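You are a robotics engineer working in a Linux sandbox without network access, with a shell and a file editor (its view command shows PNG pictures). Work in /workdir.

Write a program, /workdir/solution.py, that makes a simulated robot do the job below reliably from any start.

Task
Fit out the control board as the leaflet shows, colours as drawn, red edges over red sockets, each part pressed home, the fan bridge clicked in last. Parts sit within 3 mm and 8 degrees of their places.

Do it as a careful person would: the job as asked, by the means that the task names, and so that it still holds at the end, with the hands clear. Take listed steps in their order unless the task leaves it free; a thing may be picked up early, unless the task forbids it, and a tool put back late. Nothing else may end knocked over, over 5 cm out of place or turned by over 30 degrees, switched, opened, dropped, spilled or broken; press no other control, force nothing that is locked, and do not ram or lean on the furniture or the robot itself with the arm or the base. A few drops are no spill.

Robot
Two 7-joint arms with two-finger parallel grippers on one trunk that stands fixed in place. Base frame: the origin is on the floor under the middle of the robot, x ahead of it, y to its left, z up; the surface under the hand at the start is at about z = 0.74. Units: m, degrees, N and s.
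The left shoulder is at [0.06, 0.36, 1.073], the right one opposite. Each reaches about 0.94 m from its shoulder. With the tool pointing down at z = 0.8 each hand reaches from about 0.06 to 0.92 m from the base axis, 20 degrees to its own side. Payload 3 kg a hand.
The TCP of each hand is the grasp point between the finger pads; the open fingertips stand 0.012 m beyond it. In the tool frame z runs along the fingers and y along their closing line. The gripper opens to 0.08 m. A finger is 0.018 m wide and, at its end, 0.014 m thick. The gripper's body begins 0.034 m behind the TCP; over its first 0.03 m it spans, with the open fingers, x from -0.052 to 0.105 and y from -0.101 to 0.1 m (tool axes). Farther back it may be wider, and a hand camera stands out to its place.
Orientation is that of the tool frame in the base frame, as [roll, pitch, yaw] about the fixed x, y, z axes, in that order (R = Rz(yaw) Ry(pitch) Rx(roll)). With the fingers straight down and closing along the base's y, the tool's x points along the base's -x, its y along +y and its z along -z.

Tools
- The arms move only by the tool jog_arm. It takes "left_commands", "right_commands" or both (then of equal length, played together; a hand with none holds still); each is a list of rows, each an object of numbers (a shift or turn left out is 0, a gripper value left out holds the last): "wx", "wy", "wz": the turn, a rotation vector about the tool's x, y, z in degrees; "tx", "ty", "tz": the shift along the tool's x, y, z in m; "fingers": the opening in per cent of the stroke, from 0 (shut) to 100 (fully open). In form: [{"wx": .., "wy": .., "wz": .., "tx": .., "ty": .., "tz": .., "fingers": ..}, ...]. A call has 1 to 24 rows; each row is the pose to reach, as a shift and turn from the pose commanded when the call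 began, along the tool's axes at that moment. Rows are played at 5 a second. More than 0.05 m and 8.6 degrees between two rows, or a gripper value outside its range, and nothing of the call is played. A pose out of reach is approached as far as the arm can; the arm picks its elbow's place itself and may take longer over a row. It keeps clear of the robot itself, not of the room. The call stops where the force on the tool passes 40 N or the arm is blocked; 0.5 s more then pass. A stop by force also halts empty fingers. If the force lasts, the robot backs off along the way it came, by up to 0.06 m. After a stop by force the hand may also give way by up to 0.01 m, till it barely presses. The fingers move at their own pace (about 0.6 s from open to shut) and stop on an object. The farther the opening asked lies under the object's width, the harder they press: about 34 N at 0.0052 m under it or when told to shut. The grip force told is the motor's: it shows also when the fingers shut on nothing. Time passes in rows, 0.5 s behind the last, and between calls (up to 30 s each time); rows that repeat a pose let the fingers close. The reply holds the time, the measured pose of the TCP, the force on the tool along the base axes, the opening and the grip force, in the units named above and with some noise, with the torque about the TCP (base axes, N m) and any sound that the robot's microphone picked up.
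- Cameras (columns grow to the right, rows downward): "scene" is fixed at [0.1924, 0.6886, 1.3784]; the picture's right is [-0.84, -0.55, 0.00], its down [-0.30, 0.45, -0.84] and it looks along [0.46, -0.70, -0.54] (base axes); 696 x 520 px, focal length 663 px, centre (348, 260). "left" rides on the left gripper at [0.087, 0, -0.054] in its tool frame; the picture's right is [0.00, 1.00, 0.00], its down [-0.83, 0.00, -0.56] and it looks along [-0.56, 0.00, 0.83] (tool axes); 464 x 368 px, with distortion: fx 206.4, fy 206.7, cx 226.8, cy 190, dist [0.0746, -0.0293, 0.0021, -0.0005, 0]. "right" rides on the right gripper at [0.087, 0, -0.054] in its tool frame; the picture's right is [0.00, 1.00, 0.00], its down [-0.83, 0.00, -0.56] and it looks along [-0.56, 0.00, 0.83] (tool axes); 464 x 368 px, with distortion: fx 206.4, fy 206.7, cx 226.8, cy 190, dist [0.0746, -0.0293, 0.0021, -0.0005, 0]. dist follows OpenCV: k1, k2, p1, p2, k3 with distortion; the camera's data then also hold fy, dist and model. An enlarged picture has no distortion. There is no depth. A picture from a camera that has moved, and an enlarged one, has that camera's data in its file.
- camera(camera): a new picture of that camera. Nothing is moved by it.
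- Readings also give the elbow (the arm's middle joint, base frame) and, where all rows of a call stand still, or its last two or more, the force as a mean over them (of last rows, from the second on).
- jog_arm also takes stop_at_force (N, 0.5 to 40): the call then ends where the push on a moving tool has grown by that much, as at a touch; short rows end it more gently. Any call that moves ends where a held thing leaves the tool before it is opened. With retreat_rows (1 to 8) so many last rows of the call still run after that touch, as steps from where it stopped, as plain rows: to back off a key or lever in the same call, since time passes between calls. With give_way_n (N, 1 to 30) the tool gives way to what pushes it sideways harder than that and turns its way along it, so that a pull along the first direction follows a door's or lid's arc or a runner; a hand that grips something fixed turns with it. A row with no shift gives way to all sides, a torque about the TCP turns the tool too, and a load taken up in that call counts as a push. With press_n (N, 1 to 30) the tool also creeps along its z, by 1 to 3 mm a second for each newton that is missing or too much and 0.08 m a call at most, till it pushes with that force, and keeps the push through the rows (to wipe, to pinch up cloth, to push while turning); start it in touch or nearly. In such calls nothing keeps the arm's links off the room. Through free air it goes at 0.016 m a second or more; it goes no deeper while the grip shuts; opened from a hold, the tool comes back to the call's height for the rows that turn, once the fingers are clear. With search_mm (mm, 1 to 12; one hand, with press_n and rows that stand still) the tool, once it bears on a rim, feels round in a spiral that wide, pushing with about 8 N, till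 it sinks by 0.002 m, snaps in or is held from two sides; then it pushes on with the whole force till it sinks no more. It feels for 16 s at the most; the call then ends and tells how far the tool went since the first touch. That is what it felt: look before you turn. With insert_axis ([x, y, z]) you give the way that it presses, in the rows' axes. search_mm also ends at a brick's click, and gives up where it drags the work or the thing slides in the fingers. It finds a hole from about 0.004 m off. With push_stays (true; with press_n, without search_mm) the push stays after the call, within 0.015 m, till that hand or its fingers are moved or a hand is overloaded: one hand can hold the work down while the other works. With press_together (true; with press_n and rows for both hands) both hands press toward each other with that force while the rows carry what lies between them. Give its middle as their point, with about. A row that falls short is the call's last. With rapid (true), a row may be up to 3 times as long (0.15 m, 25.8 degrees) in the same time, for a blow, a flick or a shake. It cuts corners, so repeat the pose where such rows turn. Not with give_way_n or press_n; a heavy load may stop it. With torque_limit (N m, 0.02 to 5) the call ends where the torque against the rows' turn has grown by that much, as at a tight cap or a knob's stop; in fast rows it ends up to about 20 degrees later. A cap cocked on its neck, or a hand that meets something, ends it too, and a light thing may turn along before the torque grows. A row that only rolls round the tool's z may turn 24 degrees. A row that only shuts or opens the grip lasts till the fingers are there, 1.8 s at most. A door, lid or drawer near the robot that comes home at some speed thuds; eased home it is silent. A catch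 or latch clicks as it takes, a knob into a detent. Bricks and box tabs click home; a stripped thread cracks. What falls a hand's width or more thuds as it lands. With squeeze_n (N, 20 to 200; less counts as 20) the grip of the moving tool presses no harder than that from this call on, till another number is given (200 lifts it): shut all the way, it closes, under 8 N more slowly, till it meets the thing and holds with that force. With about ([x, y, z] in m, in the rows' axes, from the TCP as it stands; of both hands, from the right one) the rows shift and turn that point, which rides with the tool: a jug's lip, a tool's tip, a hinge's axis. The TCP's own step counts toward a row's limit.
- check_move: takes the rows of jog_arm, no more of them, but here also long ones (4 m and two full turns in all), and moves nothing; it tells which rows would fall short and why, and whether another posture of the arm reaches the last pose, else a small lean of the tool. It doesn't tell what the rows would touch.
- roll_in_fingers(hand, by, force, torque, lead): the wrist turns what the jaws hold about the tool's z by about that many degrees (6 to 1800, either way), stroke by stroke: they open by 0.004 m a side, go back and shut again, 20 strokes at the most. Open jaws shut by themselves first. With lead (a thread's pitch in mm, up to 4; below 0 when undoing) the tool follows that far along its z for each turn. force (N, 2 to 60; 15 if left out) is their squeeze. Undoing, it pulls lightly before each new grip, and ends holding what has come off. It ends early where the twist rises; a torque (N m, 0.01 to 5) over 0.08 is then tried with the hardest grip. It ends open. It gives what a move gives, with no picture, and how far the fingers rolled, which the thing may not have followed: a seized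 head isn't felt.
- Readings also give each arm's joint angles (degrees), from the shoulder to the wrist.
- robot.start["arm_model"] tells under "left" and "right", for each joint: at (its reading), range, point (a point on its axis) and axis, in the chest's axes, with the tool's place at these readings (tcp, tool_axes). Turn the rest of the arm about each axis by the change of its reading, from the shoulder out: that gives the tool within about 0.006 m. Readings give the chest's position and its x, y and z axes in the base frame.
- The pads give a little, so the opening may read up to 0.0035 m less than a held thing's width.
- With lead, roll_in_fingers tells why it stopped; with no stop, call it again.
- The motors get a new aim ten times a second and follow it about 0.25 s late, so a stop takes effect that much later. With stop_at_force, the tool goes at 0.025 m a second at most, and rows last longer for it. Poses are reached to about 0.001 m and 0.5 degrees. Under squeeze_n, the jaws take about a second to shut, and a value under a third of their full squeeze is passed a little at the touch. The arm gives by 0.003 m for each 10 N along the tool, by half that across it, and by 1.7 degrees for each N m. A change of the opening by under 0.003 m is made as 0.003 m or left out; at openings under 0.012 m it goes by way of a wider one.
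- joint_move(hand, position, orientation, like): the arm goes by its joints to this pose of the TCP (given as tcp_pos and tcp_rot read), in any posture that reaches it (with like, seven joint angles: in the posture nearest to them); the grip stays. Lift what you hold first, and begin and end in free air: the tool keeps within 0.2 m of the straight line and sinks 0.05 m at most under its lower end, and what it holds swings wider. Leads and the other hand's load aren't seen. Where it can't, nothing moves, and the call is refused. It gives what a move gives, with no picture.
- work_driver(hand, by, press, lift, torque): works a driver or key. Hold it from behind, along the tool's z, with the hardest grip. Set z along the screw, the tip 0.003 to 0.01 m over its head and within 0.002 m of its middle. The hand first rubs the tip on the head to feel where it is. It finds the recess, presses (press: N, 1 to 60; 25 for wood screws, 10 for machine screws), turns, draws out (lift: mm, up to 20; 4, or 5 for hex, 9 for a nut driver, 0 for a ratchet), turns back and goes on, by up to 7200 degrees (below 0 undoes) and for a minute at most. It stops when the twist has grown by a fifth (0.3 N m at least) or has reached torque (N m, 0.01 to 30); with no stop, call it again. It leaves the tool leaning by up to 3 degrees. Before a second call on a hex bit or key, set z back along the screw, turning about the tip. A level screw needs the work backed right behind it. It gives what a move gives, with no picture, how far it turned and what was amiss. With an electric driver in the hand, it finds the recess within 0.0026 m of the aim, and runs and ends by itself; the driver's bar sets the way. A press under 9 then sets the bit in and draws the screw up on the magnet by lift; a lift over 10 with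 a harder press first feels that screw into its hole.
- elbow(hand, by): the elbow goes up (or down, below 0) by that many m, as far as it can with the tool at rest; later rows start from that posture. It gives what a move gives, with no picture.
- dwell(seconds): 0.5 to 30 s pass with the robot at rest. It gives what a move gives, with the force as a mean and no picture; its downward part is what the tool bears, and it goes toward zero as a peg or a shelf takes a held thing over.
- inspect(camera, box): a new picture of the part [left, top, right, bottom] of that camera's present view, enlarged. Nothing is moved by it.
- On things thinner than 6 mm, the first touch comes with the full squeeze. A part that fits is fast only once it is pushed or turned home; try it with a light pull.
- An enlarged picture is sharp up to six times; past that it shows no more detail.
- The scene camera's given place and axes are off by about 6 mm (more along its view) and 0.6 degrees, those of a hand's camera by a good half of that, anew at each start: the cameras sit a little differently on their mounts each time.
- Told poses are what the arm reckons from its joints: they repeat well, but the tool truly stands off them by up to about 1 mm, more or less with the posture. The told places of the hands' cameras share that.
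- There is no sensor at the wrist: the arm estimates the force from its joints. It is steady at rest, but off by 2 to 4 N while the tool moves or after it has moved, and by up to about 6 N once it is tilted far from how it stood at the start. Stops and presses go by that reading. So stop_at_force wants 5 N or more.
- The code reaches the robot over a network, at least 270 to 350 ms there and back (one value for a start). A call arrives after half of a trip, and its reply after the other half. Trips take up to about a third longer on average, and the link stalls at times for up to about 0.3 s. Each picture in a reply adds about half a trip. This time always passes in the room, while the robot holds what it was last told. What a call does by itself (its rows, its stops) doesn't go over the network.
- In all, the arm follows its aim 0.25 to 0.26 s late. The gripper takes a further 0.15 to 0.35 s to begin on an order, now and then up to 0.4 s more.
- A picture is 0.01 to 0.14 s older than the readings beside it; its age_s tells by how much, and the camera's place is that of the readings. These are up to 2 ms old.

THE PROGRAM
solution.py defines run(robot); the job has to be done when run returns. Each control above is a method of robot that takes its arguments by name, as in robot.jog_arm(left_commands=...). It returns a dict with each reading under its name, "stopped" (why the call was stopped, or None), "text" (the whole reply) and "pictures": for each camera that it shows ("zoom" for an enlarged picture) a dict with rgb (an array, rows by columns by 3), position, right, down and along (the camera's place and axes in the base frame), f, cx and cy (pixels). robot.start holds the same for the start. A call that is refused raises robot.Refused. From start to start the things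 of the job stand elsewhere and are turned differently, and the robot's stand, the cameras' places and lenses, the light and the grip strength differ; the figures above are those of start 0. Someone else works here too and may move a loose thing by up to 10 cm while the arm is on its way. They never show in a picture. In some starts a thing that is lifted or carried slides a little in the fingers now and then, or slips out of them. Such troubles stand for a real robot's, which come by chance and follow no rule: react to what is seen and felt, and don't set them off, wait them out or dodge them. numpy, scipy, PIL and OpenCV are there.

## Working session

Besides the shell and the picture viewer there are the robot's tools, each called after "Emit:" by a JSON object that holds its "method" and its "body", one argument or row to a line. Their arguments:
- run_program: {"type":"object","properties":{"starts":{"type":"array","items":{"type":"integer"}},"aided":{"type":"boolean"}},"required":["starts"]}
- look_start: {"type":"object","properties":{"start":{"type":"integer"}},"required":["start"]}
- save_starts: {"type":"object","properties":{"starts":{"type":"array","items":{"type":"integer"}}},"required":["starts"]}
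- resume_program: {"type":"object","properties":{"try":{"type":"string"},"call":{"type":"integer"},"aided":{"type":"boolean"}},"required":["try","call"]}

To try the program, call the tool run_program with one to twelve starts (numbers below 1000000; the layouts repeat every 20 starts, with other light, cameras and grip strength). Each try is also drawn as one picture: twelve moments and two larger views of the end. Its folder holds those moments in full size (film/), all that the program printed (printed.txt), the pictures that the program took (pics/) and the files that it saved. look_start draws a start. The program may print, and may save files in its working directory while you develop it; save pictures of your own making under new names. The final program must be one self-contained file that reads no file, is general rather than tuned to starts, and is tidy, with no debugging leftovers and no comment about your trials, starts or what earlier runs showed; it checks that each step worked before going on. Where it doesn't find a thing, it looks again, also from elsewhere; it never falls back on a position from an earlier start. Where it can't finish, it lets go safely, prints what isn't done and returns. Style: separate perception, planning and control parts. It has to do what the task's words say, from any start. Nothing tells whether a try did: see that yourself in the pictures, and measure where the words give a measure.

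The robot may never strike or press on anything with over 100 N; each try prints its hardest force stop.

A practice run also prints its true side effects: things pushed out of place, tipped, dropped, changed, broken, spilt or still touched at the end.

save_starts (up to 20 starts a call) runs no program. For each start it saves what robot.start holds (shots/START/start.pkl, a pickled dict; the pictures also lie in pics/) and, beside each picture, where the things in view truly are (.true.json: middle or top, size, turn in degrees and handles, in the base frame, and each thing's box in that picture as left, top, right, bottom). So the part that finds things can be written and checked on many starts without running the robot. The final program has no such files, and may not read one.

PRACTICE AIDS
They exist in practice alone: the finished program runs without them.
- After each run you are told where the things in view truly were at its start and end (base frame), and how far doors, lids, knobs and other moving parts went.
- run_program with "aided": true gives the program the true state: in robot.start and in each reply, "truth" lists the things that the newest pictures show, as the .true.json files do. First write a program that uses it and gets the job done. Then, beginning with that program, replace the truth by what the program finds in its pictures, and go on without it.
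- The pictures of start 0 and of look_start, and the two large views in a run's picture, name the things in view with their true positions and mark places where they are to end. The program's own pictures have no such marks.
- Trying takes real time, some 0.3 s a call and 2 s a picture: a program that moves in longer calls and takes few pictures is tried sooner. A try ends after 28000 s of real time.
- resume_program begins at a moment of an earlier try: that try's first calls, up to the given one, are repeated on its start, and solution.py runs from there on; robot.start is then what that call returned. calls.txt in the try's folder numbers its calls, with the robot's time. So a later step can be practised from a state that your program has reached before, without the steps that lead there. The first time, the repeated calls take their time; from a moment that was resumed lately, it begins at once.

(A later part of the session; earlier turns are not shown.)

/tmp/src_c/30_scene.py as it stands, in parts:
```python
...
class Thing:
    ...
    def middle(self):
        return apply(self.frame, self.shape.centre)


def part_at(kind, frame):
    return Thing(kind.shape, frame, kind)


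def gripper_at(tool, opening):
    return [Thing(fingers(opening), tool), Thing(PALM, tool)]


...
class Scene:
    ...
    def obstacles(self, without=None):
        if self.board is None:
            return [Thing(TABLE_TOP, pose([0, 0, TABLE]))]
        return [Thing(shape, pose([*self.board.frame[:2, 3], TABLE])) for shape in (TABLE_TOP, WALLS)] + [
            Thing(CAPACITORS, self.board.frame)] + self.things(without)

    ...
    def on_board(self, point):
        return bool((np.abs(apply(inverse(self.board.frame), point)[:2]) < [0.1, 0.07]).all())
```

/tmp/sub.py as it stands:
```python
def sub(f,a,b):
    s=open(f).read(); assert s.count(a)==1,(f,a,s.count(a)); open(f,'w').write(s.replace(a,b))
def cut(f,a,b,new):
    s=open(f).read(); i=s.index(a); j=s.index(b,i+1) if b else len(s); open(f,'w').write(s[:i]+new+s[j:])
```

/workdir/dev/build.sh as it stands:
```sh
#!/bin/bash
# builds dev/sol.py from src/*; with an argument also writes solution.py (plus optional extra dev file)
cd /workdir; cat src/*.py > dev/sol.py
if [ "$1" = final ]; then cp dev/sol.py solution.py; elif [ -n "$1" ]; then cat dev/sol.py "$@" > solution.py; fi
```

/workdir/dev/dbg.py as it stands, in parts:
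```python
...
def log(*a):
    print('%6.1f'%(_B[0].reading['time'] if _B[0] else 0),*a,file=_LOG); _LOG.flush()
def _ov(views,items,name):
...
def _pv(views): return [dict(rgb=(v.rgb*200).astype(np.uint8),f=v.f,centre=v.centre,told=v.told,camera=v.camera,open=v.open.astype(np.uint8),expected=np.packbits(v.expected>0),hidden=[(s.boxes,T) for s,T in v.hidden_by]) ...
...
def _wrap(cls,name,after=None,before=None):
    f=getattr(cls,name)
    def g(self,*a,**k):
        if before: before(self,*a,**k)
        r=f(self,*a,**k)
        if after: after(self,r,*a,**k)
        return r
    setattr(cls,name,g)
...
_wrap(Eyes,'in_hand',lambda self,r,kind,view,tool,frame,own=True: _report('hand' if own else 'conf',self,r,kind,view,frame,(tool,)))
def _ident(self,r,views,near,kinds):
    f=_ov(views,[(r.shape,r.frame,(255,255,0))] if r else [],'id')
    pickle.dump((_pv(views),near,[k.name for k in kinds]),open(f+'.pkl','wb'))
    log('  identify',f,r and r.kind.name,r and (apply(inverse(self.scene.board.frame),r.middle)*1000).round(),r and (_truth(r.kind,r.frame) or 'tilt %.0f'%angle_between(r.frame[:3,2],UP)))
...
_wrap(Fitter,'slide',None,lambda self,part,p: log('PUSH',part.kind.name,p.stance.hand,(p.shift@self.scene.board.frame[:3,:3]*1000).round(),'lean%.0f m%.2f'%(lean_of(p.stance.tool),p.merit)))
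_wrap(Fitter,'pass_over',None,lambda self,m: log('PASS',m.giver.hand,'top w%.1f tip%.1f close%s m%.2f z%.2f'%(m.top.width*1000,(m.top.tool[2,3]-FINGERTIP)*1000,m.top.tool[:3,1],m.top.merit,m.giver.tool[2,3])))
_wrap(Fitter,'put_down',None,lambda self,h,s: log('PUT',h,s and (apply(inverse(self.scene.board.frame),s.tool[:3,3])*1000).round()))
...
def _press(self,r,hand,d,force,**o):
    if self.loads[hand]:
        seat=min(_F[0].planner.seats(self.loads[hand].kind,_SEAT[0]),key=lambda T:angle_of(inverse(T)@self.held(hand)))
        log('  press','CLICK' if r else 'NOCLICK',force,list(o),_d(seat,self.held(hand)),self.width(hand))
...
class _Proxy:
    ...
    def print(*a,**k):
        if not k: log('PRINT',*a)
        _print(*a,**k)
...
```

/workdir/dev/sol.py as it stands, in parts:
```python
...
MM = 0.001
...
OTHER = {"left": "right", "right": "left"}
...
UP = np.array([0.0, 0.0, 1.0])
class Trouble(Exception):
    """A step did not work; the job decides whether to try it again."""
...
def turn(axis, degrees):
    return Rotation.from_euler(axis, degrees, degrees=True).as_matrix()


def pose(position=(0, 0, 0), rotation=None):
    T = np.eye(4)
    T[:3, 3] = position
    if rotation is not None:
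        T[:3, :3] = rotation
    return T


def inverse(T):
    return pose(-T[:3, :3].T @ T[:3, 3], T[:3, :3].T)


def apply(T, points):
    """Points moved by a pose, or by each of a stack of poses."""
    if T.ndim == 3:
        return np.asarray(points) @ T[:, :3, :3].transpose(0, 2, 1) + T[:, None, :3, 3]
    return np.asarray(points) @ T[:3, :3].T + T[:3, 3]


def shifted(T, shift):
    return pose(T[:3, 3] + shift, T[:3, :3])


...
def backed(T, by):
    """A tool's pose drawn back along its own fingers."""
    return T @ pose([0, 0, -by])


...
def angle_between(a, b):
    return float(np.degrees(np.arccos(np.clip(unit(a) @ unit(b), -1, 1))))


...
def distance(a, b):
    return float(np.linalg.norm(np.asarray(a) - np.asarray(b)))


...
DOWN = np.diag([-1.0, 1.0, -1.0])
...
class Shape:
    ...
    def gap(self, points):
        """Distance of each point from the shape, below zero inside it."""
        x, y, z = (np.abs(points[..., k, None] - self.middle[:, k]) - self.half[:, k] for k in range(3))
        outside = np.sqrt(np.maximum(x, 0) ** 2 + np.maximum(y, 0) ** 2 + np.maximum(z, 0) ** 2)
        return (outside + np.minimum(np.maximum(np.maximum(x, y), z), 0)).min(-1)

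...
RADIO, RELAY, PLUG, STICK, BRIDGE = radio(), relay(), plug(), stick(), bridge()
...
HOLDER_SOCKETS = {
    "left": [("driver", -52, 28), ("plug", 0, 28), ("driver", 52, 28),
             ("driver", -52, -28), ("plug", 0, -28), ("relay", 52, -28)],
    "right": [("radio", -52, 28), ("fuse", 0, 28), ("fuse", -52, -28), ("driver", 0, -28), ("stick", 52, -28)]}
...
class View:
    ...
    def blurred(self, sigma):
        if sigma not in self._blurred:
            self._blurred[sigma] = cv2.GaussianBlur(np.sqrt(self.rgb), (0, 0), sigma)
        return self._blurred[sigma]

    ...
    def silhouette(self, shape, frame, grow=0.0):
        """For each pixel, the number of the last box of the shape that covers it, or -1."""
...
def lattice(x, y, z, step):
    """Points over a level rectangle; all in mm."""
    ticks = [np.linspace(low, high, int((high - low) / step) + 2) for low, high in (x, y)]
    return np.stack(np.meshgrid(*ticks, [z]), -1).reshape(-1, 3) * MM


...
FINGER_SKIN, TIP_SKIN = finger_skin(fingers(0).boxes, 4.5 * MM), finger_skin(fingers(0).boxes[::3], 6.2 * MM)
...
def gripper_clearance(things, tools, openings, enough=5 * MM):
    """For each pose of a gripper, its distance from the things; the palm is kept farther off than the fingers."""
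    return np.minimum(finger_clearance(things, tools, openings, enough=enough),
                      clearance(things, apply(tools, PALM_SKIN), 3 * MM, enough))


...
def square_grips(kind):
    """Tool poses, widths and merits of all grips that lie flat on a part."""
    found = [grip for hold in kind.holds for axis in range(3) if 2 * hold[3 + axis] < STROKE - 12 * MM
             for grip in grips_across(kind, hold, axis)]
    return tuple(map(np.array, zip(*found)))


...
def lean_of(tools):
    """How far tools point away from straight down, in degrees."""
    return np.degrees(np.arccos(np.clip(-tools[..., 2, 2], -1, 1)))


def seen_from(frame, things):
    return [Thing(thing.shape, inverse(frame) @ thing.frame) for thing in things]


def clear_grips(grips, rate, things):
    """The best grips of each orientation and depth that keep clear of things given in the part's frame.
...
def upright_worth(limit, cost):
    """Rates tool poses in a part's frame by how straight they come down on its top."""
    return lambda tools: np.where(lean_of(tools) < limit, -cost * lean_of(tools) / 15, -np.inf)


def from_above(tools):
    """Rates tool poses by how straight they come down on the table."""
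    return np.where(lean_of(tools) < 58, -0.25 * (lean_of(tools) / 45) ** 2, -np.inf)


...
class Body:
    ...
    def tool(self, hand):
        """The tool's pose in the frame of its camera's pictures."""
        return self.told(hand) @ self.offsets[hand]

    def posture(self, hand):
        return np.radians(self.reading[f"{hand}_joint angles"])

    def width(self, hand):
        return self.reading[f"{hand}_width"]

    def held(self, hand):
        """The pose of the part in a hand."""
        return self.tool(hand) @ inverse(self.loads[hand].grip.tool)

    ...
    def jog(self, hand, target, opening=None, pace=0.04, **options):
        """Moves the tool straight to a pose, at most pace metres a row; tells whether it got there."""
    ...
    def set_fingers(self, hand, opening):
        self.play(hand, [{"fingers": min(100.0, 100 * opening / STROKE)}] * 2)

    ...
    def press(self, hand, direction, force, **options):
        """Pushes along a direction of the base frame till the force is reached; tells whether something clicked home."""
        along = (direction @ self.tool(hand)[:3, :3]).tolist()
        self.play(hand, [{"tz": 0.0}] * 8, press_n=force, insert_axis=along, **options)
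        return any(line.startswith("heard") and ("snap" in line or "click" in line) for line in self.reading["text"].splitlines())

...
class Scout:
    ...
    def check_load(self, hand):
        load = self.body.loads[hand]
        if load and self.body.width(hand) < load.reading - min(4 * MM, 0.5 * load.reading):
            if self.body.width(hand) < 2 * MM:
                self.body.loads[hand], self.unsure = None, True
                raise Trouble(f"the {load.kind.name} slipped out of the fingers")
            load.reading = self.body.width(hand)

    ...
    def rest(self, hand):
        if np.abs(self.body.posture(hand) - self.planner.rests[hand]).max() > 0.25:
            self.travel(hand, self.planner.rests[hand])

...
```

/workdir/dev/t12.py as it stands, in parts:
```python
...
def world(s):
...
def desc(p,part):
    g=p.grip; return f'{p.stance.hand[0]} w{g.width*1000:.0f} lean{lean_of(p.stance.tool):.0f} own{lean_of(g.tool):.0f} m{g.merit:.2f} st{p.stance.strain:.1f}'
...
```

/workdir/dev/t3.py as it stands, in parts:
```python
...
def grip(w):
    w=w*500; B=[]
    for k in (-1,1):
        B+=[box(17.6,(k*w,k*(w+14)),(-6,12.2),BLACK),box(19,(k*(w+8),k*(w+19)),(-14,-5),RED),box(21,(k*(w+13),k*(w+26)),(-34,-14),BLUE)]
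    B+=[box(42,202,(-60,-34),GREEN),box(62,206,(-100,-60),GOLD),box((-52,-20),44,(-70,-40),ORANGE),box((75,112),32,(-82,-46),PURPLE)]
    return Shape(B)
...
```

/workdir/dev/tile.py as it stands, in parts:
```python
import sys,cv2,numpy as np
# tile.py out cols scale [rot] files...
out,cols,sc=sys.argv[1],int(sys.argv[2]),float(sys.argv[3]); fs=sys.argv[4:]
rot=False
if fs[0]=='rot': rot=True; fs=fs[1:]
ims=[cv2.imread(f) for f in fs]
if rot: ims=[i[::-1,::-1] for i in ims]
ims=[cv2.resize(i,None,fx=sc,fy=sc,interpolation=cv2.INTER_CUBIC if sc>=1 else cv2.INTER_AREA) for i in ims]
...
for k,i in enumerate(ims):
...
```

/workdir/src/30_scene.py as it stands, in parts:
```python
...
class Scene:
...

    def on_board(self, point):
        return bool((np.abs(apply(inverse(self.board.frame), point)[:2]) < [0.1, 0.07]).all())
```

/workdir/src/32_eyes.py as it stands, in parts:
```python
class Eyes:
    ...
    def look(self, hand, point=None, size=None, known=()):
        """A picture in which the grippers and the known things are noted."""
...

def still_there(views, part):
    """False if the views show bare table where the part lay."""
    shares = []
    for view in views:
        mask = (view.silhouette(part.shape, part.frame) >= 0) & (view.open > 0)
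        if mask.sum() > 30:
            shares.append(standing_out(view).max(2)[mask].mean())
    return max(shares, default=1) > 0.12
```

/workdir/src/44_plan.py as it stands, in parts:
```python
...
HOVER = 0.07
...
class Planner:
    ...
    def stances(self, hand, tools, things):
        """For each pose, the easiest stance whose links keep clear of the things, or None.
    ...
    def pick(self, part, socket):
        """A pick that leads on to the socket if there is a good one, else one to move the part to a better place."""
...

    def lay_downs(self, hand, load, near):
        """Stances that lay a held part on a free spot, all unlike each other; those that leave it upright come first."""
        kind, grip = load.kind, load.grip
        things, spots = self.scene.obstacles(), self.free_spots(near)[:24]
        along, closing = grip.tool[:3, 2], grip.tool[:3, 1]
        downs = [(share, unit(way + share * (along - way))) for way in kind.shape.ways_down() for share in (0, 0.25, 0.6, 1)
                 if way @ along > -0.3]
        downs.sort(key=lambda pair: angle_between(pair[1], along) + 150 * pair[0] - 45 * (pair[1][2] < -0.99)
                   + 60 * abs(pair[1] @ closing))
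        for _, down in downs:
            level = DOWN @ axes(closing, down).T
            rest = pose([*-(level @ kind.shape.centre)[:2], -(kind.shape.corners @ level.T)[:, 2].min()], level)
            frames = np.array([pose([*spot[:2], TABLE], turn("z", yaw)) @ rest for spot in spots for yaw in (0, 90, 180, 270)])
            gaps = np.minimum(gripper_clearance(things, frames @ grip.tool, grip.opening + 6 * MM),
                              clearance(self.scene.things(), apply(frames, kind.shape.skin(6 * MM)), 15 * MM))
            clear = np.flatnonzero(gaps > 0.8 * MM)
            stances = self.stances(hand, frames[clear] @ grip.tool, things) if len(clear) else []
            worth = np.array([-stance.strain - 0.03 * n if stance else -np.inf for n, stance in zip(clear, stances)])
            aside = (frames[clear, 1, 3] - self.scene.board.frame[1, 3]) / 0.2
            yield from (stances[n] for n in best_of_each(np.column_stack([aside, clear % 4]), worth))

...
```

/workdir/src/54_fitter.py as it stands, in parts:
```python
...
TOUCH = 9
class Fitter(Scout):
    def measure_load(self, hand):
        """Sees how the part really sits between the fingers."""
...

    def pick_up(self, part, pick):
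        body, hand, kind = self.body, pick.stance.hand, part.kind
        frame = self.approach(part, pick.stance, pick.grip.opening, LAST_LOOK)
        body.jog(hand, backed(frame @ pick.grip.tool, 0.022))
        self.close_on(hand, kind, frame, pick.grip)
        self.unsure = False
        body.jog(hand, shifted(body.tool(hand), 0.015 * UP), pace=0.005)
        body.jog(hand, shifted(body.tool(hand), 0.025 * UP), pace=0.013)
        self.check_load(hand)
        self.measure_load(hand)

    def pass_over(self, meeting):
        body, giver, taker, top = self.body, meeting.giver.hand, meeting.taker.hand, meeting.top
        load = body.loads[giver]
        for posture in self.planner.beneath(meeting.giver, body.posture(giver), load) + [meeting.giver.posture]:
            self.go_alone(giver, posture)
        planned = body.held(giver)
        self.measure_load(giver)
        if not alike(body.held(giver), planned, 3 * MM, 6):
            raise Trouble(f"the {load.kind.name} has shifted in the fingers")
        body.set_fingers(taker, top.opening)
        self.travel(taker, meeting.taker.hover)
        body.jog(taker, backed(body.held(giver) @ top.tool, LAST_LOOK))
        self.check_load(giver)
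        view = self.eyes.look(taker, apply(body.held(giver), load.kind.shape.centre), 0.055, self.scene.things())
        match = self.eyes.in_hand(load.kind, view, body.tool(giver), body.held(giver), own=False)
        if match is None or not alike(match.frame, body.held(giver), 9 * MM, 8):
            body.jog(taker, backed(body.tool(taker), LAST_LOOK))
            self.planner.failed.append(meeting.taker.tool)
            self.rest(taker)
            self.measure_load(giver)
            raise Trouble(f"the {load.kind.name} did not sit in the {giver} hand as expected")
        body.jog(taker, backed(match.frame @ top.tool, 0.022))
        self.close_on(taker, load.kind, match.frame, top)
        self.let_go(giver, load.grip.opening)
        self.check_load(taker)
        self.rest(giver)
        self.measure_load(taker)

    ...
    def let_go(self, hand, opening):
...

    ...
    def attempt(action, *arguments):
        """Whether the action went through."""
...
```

```bash
cd /workdir; grep -n -A22 "PICK relay" runs/015_start0/log.txt | head -60 | cut -c1-200; cat > dev/t35.py <<'E'
from t12 import *
ims=[];names=[]
for s in range(20):
    arms,sc=world(s)
    for part in sc.loose:
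        for H in sc.holders:
            p=apply(inverse(H.frame),part.middle)*1000
            if abs(p[0])<85 and abs(p[1])<60:
                side='left' if H is sc.holders[0] else 'right'
                near=min(HOLDER_SOCKETS[side],key=lambda q:distance(q[1:],p[:2]))
                tilt=angle_between(part.frame[:3,2],UP)
                if tilt>1.5: print(s,side,part.kind.name,p.round(),'tilt %.0f'%tilt,near)
E
cd dev; python3 t35.py
```

```text
265: 660.8 PICK relay left w22.1 lean1 own0 m1.24 at [ 0.  0. 26.] close [-1.  0.  0.]
266- 670.8    play left {} ["left joints allow a turn about the tool's z of: [210.0, -160.0]"] [0.8, -1.1, -0.5]
267- 670.8   confirm relay OK o056_conf s0.89 c0.97 [0.1 0.5 0.3] [-0.2  0.2 -0.1]
268- 672.5    play left {} ["left joints allow a turn about the tool's z of: [210.0, -160.0]"] [0.5, 0.3, 0.8]
269- 674.1    play left {'stop_at_force': 9} ["left joints allow a turn about the tool's z of: [210.0, -160.0]"] [0.0, -0.4, 0.1]
270- 675.8    play left {} ["left joints allow a turn about the tool's z of: [210.0, -160.0]"] [0.3, -0.6, 0.2]
271- 675.8    shut left 0.021
272- 675.8   closed left 0.021 34.4 [0.3, -0.6, 0.2]
273- 677.2    play left {} ["left joints allow a turn about the tool's z of: [210.0, -160.0]"] [1.1, -0.1, -1.9]
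274- 678.6    play left {} ["left joints allow a turn about the tool's z of: [210.0, -160.0]"] [0.3, -0.5, -2.6]
275- 678.6   confirm relay OK o057_conf s0.81 c0.98 [ 0.1 -1.7 -1.5] [ 0.5 -0.6 -0. ]
276- 678.6 SEAT left 5
277- 683.4    play left {} ["left joints allow a turn about the tool's z of: [260.0, -110.0]"] [1.9, -1.7, 3.5]
278- 683.4   confirm relay OK o058_conf s0.85 c0.97 [-0.  -0.4  0. ] [-1.1  0.1 -0.2]
279- 683.4   board o059_board False s0.20
280- 683.4 PRINT trouble: the board does not show clearly
281- 683.4 SEAT left 5
282- 687.6    play left {} ["left joints allow a turn about the tool's z of: [260.0, -110.0]"] [2.5, -1.7, 2.2]
283- 687.6   confirm relay OK o060_conf s0.86 c0.96 [-0.  -0.2  0. ] [-0.4  0.   0.1]
284- 687.6   board o061_board False s0.21
285- 687.6 PRINT trouble: the board does not show clearly
286- 687.6 SEAT left 5
287- 692.0    play left {} ["left joints allow a turn about the tool's z of: [260.0, -110.0]"] [1.1, -1.4, 2.5]
0 left terminal plug [-73.  48.  11.] tilt 90 ('driver', -52, 28)
1 left blue stepper driver [ 26. -28.  12.] tilt 105 ('relay', 52, -28)
2 right blue stepper driver [45. 38. 13.] tilt 106 ('fuse', 0, 28)
9 left terminal plug [-29.  56.  11.] tilt 110 ('driver', -52, 28)
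10 left relay [-60.   0.  12.] tilt 90 ('driver', -52, 28)
11 left blue stepper driver [ 70. -50.   9.] tilt 106 ('relay', 52, -28)
14 left terminal plug [ 54. -46.  11.] tilt 90 ('relay', 52, -28)
17 left relay [-29. -41.  12.] tilt 90 ('driver', -52, -28)
```

```bash
cd /workdir/runs/015_start0; ls pics | grep png | grep -E "^(3[5-9]|4[0-2])[0-9]_" | tr '\n' ' '; python3 ../../dev/tile.py /workdir/v/a.png 2 1 o056_conf.jpg o057_conf.jpg o058_conf.jpg o059_board.jpg; for s in 014 018; do ls -d ../017_start${s#0}; grep -A8 "PICK relay" ../017_start${s#0}/log.txt | cut -c1-150 | head -12; done
```

```text
351_zoom.png 354_zoom.png 355_right.png 361_zoom.png 364_zoom.png 370_zoom.png 373_zoom.png 374_right.png 380_zoom.png 384_zoom.png 390_zoom.png 393_zoom.png 394_left.png 397_zoom.png 398_left.png 402_zoom.png 403_left.png 406_zoom.png 407_left.png 410_zoom.png 411_left.png ../017_start14
 681.6 PICK relay left w22.1 lean0 own0 m1.24 at [ 0.   0.  18.5] close [1. 0. 0.]
 692.3   conf OK o062 s0.95 c0.98 [-0.1  0.4 -0.2] [ 0.1 -0.  -0. ] T err [ 0.9 -1.   0.4] tilt 0/0
 697.5    shut left 0.0213
 697.5   closed left 0.0213 35.0 [0.0, -0.1, 0.7]
 700.1   hand OK o063 s0.80 c0.93 [1.2 0.2 0.5] [-0.1  0.5 -0.3] T err [1.1 0.  0.5] tilt 0/1
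 700.1 SEAT left 5
 706.2   hand OK o064 s0.76 c0.96 [0.1 0.3 0.1] [ 0.1 -0.3  0.4] T err [ 0.3 -0.1  0.5] tilt 0/0
 706.2   board o065_board [-1.1  1.3 -0.2] [-0.   0.   0.1] s0.85
 714.7   press CLICK 25 ['search_mm'] [ 0.8 -1.   0.6] [ 0.3 -0.1 -0.2] 0.0213
../017_start18
 862.2 PICK relay left w16.0 lean0 own0 m1.24 at [-0.  0. 26.] close [0. 1. 0.]
 868.9   conf OK o071 s0.96 c0.99 [-0.3  0.1  0.4] [0.4 0.2 0.3] T err [ 0.7 -1.9  0.5] tilt 0/0
 874.1    shut left 0.0151
 874.1   closed left 0.0151 39.2 [-0.6, 0.0, 0.8]
 876.8   hand OK o072 s0.95 c0.98 [ 0.2 -0.3 -0.1] [ 0.4 -0.4 -0.7] T err [ 0.9 -1.6  0.2] tilt 1/1
 876.8 SEAT left 5
 880.7   hand OK o073 s0.95 c0.98 [-0.2  0.1  0.1] [0.1 0.1 0.6] T err [ 0.6 -1.4  0.5] tilt 0/0
 880.7   board o074_board [-1.8  1.7  0.3] [0.  0.  0.3] s0.77
 889.8   press CLICK 25 ['search_mm'] [-2.1  1.4  0.8] [ 0.4 -0.8  0. ] 0.0151
```

View /workdir/v/a.png

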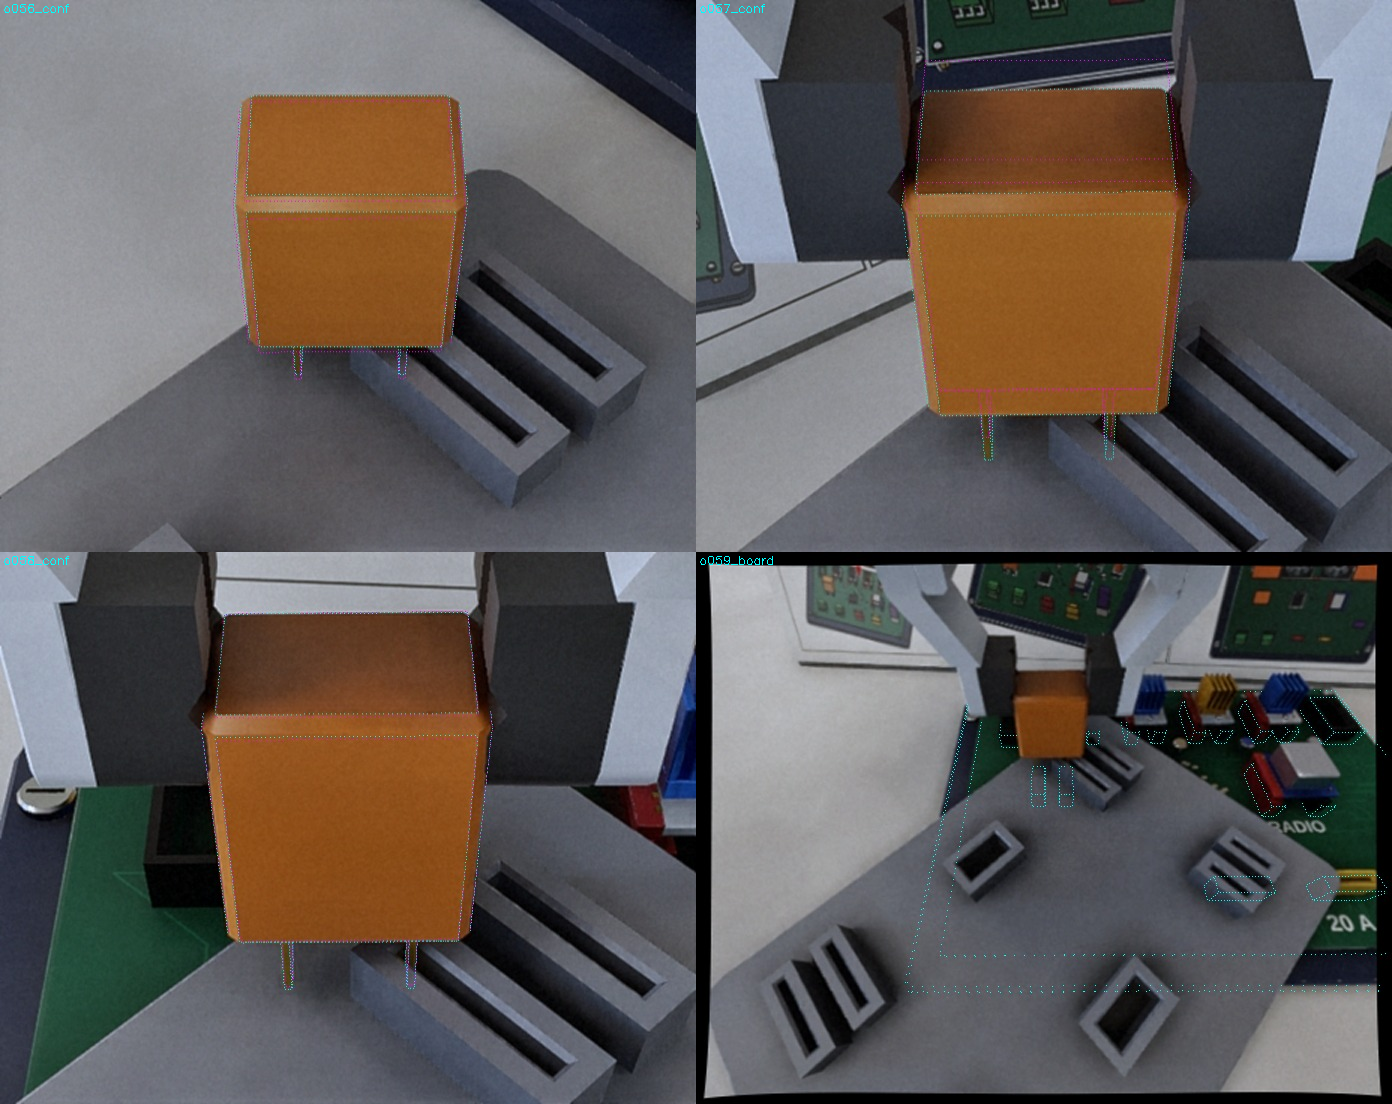

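```bash
cd /workdir; cat > /tmp/e5.py <<'E'
import sys; sys.path.insert(0,'/tmp')
from sub import *
S='/workdir/src/'
sub(S+'30_scene.py','''    def on_board(self, point):
        return bool((np.abs(apply(inverse(self.board.frame), point)[:2]) < [0.1, 0.07]).all())
''','''    def on_board(self, point):
        return bool((np.abs(apply(inverse(self.board.frame), point)[:2]) < [0.1, 0.07]).all())

    def holder_of(self, part):
        """The holder that a part sticks in, or None."""
        skin = apply(part.frame, part.shape.skin(2 * MM))
        return next((holder for holder in self.holders
                     if holder.shape.gap(apply(inverse(holder.frame), skin)).min() < -1.5 * MM), None)
''')
sub(S+'32_eyes.py','''def still_there(''','''def came_along(before, after, holder, part):
    """Whether a holder shows round a part just as it did before the hand and the part were lifted."""
    area = (before.silhouette(holder.shape, holder.frame, 3 * MM) >= 0) & (before.silhouette(part.shape, part.frame, 3 * MM) < 0)
    area &= cv2.erode(before.open, np.ones((25, 25))) > 0
    first, second = (np.ravel([slope[area] for slope in np.gradient(view.blurred(3.0).mean(2))]) for view in (before, after))
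    return first @ second / (np.linalg.norm(first) * np.linalg.norm(second) + 1e-9)


def still_there(''')
sub(S+'44_plan.py','''    def lay_downs(''','''    def steadying(self, hand, holder, near, others):
        """The stance whose shut fingertips stand just over a holder's plate, as near to a point as they can, or None."""
        things, tools, flaws = self.scene.obstacles(), [], []
        spots = apply(holder.frame, lattice((-68, 68), (-43, 43), 7, 12))
        for yaw, tilt in itertools.product(range(0, 360, 30), (0, 25, -25, 45, -45)):
            rotation = turn("yz", (tilt, yaw)) @ DOWN
            tips = TIP_SKIN[0] @ rotation.T
            tip = tips[tips[:, 2] < tips[:, 2].min() + MM].mean(0)
            tools += [pose(spot - tip, rotation) for spot in spots]
            flaws += [distance(spot[:2], near[:2]) + 3e-4 * abs(tilt) for spot in spots]
        tools, flaws = np.array(tools), np.array(flaws)
        for some in np.array_split(np.argsort(flaws), 40):
            for back in (0, 0.02, HOVER):
                some = some[gripper_clearance(things, backed(tools[some], back), 0) > 2 * MM]
                some = some[gripper_clearance(others, backed(tools[some], back), 0, 0.02) > 0.012]
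            for stance in self.stances(hand, tools[some], things + others) if len(some) else ():
                if stance and stance.strain < 4:
                    return stance
        return None

    def lay_downs(''')
cut(S+'54_fitter.py','''        self.unsure = False
        body.jog(hand, shifted(body.tool(hand), 0.015 * UP), pace=0.005)''','    def pass_over(','''        self.unsure = False
        holder = self.scene.holder_of(part_at(kind, frame))
        if not self.lift_off(hand, holder) and not self.pull_out(hand, holder):
            self.planner.failed.append(pick.stance.tool)
            self.unsure = True
            self.let_go(hand, pick.grip.opening)
            raise Trouble(f"the {kind.name} is stuck in its holder")
        body.jog(hand, shifted(body.tool(hand), 0.025 * UP), pace=0.013)
        self.check_load(hand)
        self.measure_load(hand)

''')
sub(S+'54_fitter.py','''    def pick_up(''','''    def lift_off(self, hand, holder):
        """Lifts a part a little; where its holder comes along, it sets both down again and says no."""
        body, start = self.body, self.body.tool(hand)
        part = part_at(body.loads[hand].kind, body.held(hand))
        before = holder and self.eyes.look(hand, part.frame[:3, 3], 0.07)
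        body.jog(hand, shifted(start, 0.015 * UP), pace=0.005)
        self.check_load(hand)
        if holder and came_along(before, self.eyes.look(hand, body.held(hand)[:3, 3], 0.07), holder, part) > 0.6:
            body.jog(hand, start, pace=0.003, stop_at_force=TOUCH)
            return False
        return True

    def pull_out(self, hand, holder):
        """Lifts a part while the other hand holds its holder down; tells whether it came free."""
        body, other = self.body, OTHER[hand]
        limbs = self.planner.limbs(hand, body.posture(hand), body.width(hand))
        limbs += gripper_at(shifted(body.tool(hand), 0.02 * UP), body.width(hand))
        stance = self.planner.steadying(other, holder, body.held(hand)[:3, 3], limbs)
        body.set_fingers(other, 0)
        if stance is None or not self.attempt(self.travel, other, stance.hover):
            return False
        try:
            body.jog(other, backed(stance.tool, 0.015))
            body.jog(other, stance.tool, stop_at_force=TOUCH)
            body.press(other, -UP, 25, push_stays=True)
            return self.lift_off(hand, holder)
        finally:
            body.jog(other, backed(body.tool(other), HOVER), pace=0.01)
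            self.rest(other)

    def pick_up(''')
D='/workdir/dev/dbg.py'
sub(D,"_wrap(Fitter,'pass_over'","""_ca=came_along
def came_along(b,a,h,p):
    r=_ca(b,a,h,p); f=_ov([b,a],[],'lift'); pickle.dump((_pv([b,a]),h.shape.boxes,h.frame,p.kind.name,p.frame),open(f+'.pkl','wb')); log('  along',f[:4],p.kind.name,'%.2f'%r); return r
_wrap(Planner,'steadying',lambda self,r,hand,holder,near,o: log('STEADY',hand,r and ('%.0f mm lean %.0f st %.1f'%(distance(r.tool[:2,3],near[:2])*1000,lean_of(r.tool),r.strain))))
_wrap(Fitter,'pass_over'""")
sub(D,"""    if self.loads[hand]:
        seat=min""","""    if not self.loads[hand]: log('  press',hand,self.reading[hand+'_contact_force'],(self.tool(hand)[:3,3]*1000).round(1))
    if self.loads[hand]:
        seat=min""")
sub(D,"""def _ident(self,r,views,near,kinds):""","""def _ident(self,r,views,near,kinds):""")
E
python3 /tmp/e5.py; dev/build.sh; cd dev; cat > t36.py <<'E'
from t12 import *
for s in range(20):
    arms,sc=world(s); pl=Planner(arms,sc); o=[]
    for part in list(sc.loose):
        H=sc.holder_of(part)
        if H:
            o.append(part.kind.name[:6]+('*' if angle_between(part.frame[:3,2],UP)>5 else ''))
            if part.kind is RELAY:
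                p=pl.pick(part,5); h=p.stance.hand; t=time.time(); sc.loose.remove(part)
                st=pl.steadying(OTHER[h],H,part.middle,pl.limbs(h,p.stance.posture,p.grip.width)+gripper_at(shifted(p.stance.tool,0.02*UP),p.grip.width))
                o.append('(%s %s %.1fs)'%(h,st and '%.0f mm lean %.0f st %.1f'%(distance(st.tool[:2,3],part.middle[:2])*1000,lean_of(st.tool),st.strain),time.time()-t))
    print(s,*o)
E
export OMP_NUM_THREADS=1; python3 t36.py
```

```text
0 relay (left None 3.4s) yellow firmwa red fu
1 yellow firmwa red fu
2 yellow firmwa red fu
3 firmwa red fu
4 yellow firmwa red fu
5 yellow firmwa red fu
6 yellow firmwa red fu
7 yellow firmwa red fu
8 yellow firmwa red fu
9 yellow firmwa red fu
10 yellow firmwa red fu
11 blue s* yellow firmwa red fu
12 firmwa red fu
13 yellow firmwa red fu
14 yellow firmwa red fu
15 yellow firmwa red fu
16 yellow firmwa red fu
17 yellow firmwa red fu
18 yellow firmwa red fu
19 yellow firmwa red fu
```

```bash
cd /workdir/dev; cat > t37.py <<'E'
from t12 import *
arms,sc=world(0); pl=Planner(arms,sc); part=[p for p in sc.loose if p.kind is RELAY][0]; H=sc.holder_of(part)
print(part.middle,H.frame[:3,3],yaw(H.frame),[(t.kind.name[:5],(t.middle*1000).round()) for t in sc.loose if 0<distance(t.middle,H.frame[:3,3])<0.15])
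things=sc.obstacles(part); grips=clear_grips(square_grips(RELAY),lambda tools: from_above(part.frame@tools)+upright_worth(31,0.15)(tools),seen_from(part.frame,things))
picks=pl.picks(part,grips); sc.loose.remove(part)
for p in picks[:14]:
    h=p.stance.hand; t=time.time()
    st=pl.steadying(OTHER[h],H,part.middle,pl.limbs(h,p.stance.posture,p.grip.width)+gripper_at(shifted(p.stance.tool,0.02*UP),p.grip.width))
    print(desc(p,part),'x',p.stance.tool[:3,0],'z',p.stance.tool[:3,2],'->',st and '%.0f mm lean %.0f st %.1f'%(distance(st.tool[:2,3],part.middle[:2])*1000,lean_of(st.tool),st.strain),'%.1fs'%(time.time()-t))
E
export OMP_NUM_THREADS=1; python3 t37.py
```

```text
[0.71 0.12 0.76] [0.67 0.17 0.74] -88.0 [('termi', array([711., 243., 751.])), ('relay', array([710., 124., 763.]))]
l w22 lean0 own0 m1.00 st0.2 x [-0.76  0.65  0.01] z [-0.01  0.   -1.  ] -> None 3.6s
l w16 lean0 own0 m1.00 st0.3 x [ 0.65  0.76 -0.01] z [-0.01  0.   -1.  ] -> None 3.6s
l w16 lean0 own0 m1.00 st0.3 x [-0.65 -0.76  0.01] z [-0.01  0.   -1.  ] -> None 3.8s
l w22 lean0 own0 m1.00 st0.9 x [ 0.76 -0.65 -0.01] z [-0.01  0.   -1.  ] -> None 3.6s
l w22 lean15 own15 m0.81 st0.2 x [-0.73  0.63 -0.25] z [ 0.19 -0.17 -0.97] -> None 3.8s
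l w16 lean15 own15 m0.81 st0.3 x [-0.63 -0.73  0.26] z [-0.18 -0.2  -0.96] -> None 3.9s
l w16 lean15 own15 m0.81 st0.3 x [ 0.63  0.73 -0.26] z [-0.18 -0.2  -0.96] -> None 3.6s
l w16 lean15 own15 m0.81 st0.3 x [0.63 0.73 0.25] z [ 0.16  0.2  -0.97] -> None 3.6s
l w22 lean15 own15 m0.81 st0.3 x [-0.73  0.63  0.27] z [-0.2   0.17 -0.96] -> None 3.3s
l w16 lean15 own15 m0.81 st0.4 x [-0.63 -0.73 -0.25] z [ 0.16  0.2  -0.97] -> None 3.7s
r w16 lean15 own15 m0.81 st0.5 x [-0.63 -0.73 -0.25] z [ 0.16  0.2  -0.97] -> 119 mm lean 25 st 0.2 3.3s
r w16 lean15 own15 m0.81 st0.8 x [0.63 0.73 0.25] z [ 0.16  0.2  -0.97] -> 118 mm lean 25 st 0.5 3.1s
l w22 lean15 own15 m0.81 st0.9 x [ 0.73 -0.63 -0.27] z [-0.2   0.17 -0.96] -> 118 mm lean 45 st 1.8 3.9s
l w22 lean15 own15 m0.81 st0.9 x [ 0.73 -0.63  0.25] z [ 0.19 -0.17 -0.97] -> None 3.7s
```

```bash
cd /workdir; python3 -m pyflakes dev/sol.py 2>&1 | head; dev/build.sh dev/dbg.py; python3 -c "import ast;ast.parse(open('solution.py').read())"
```

```text
python3.13: No module named pyflakes
```

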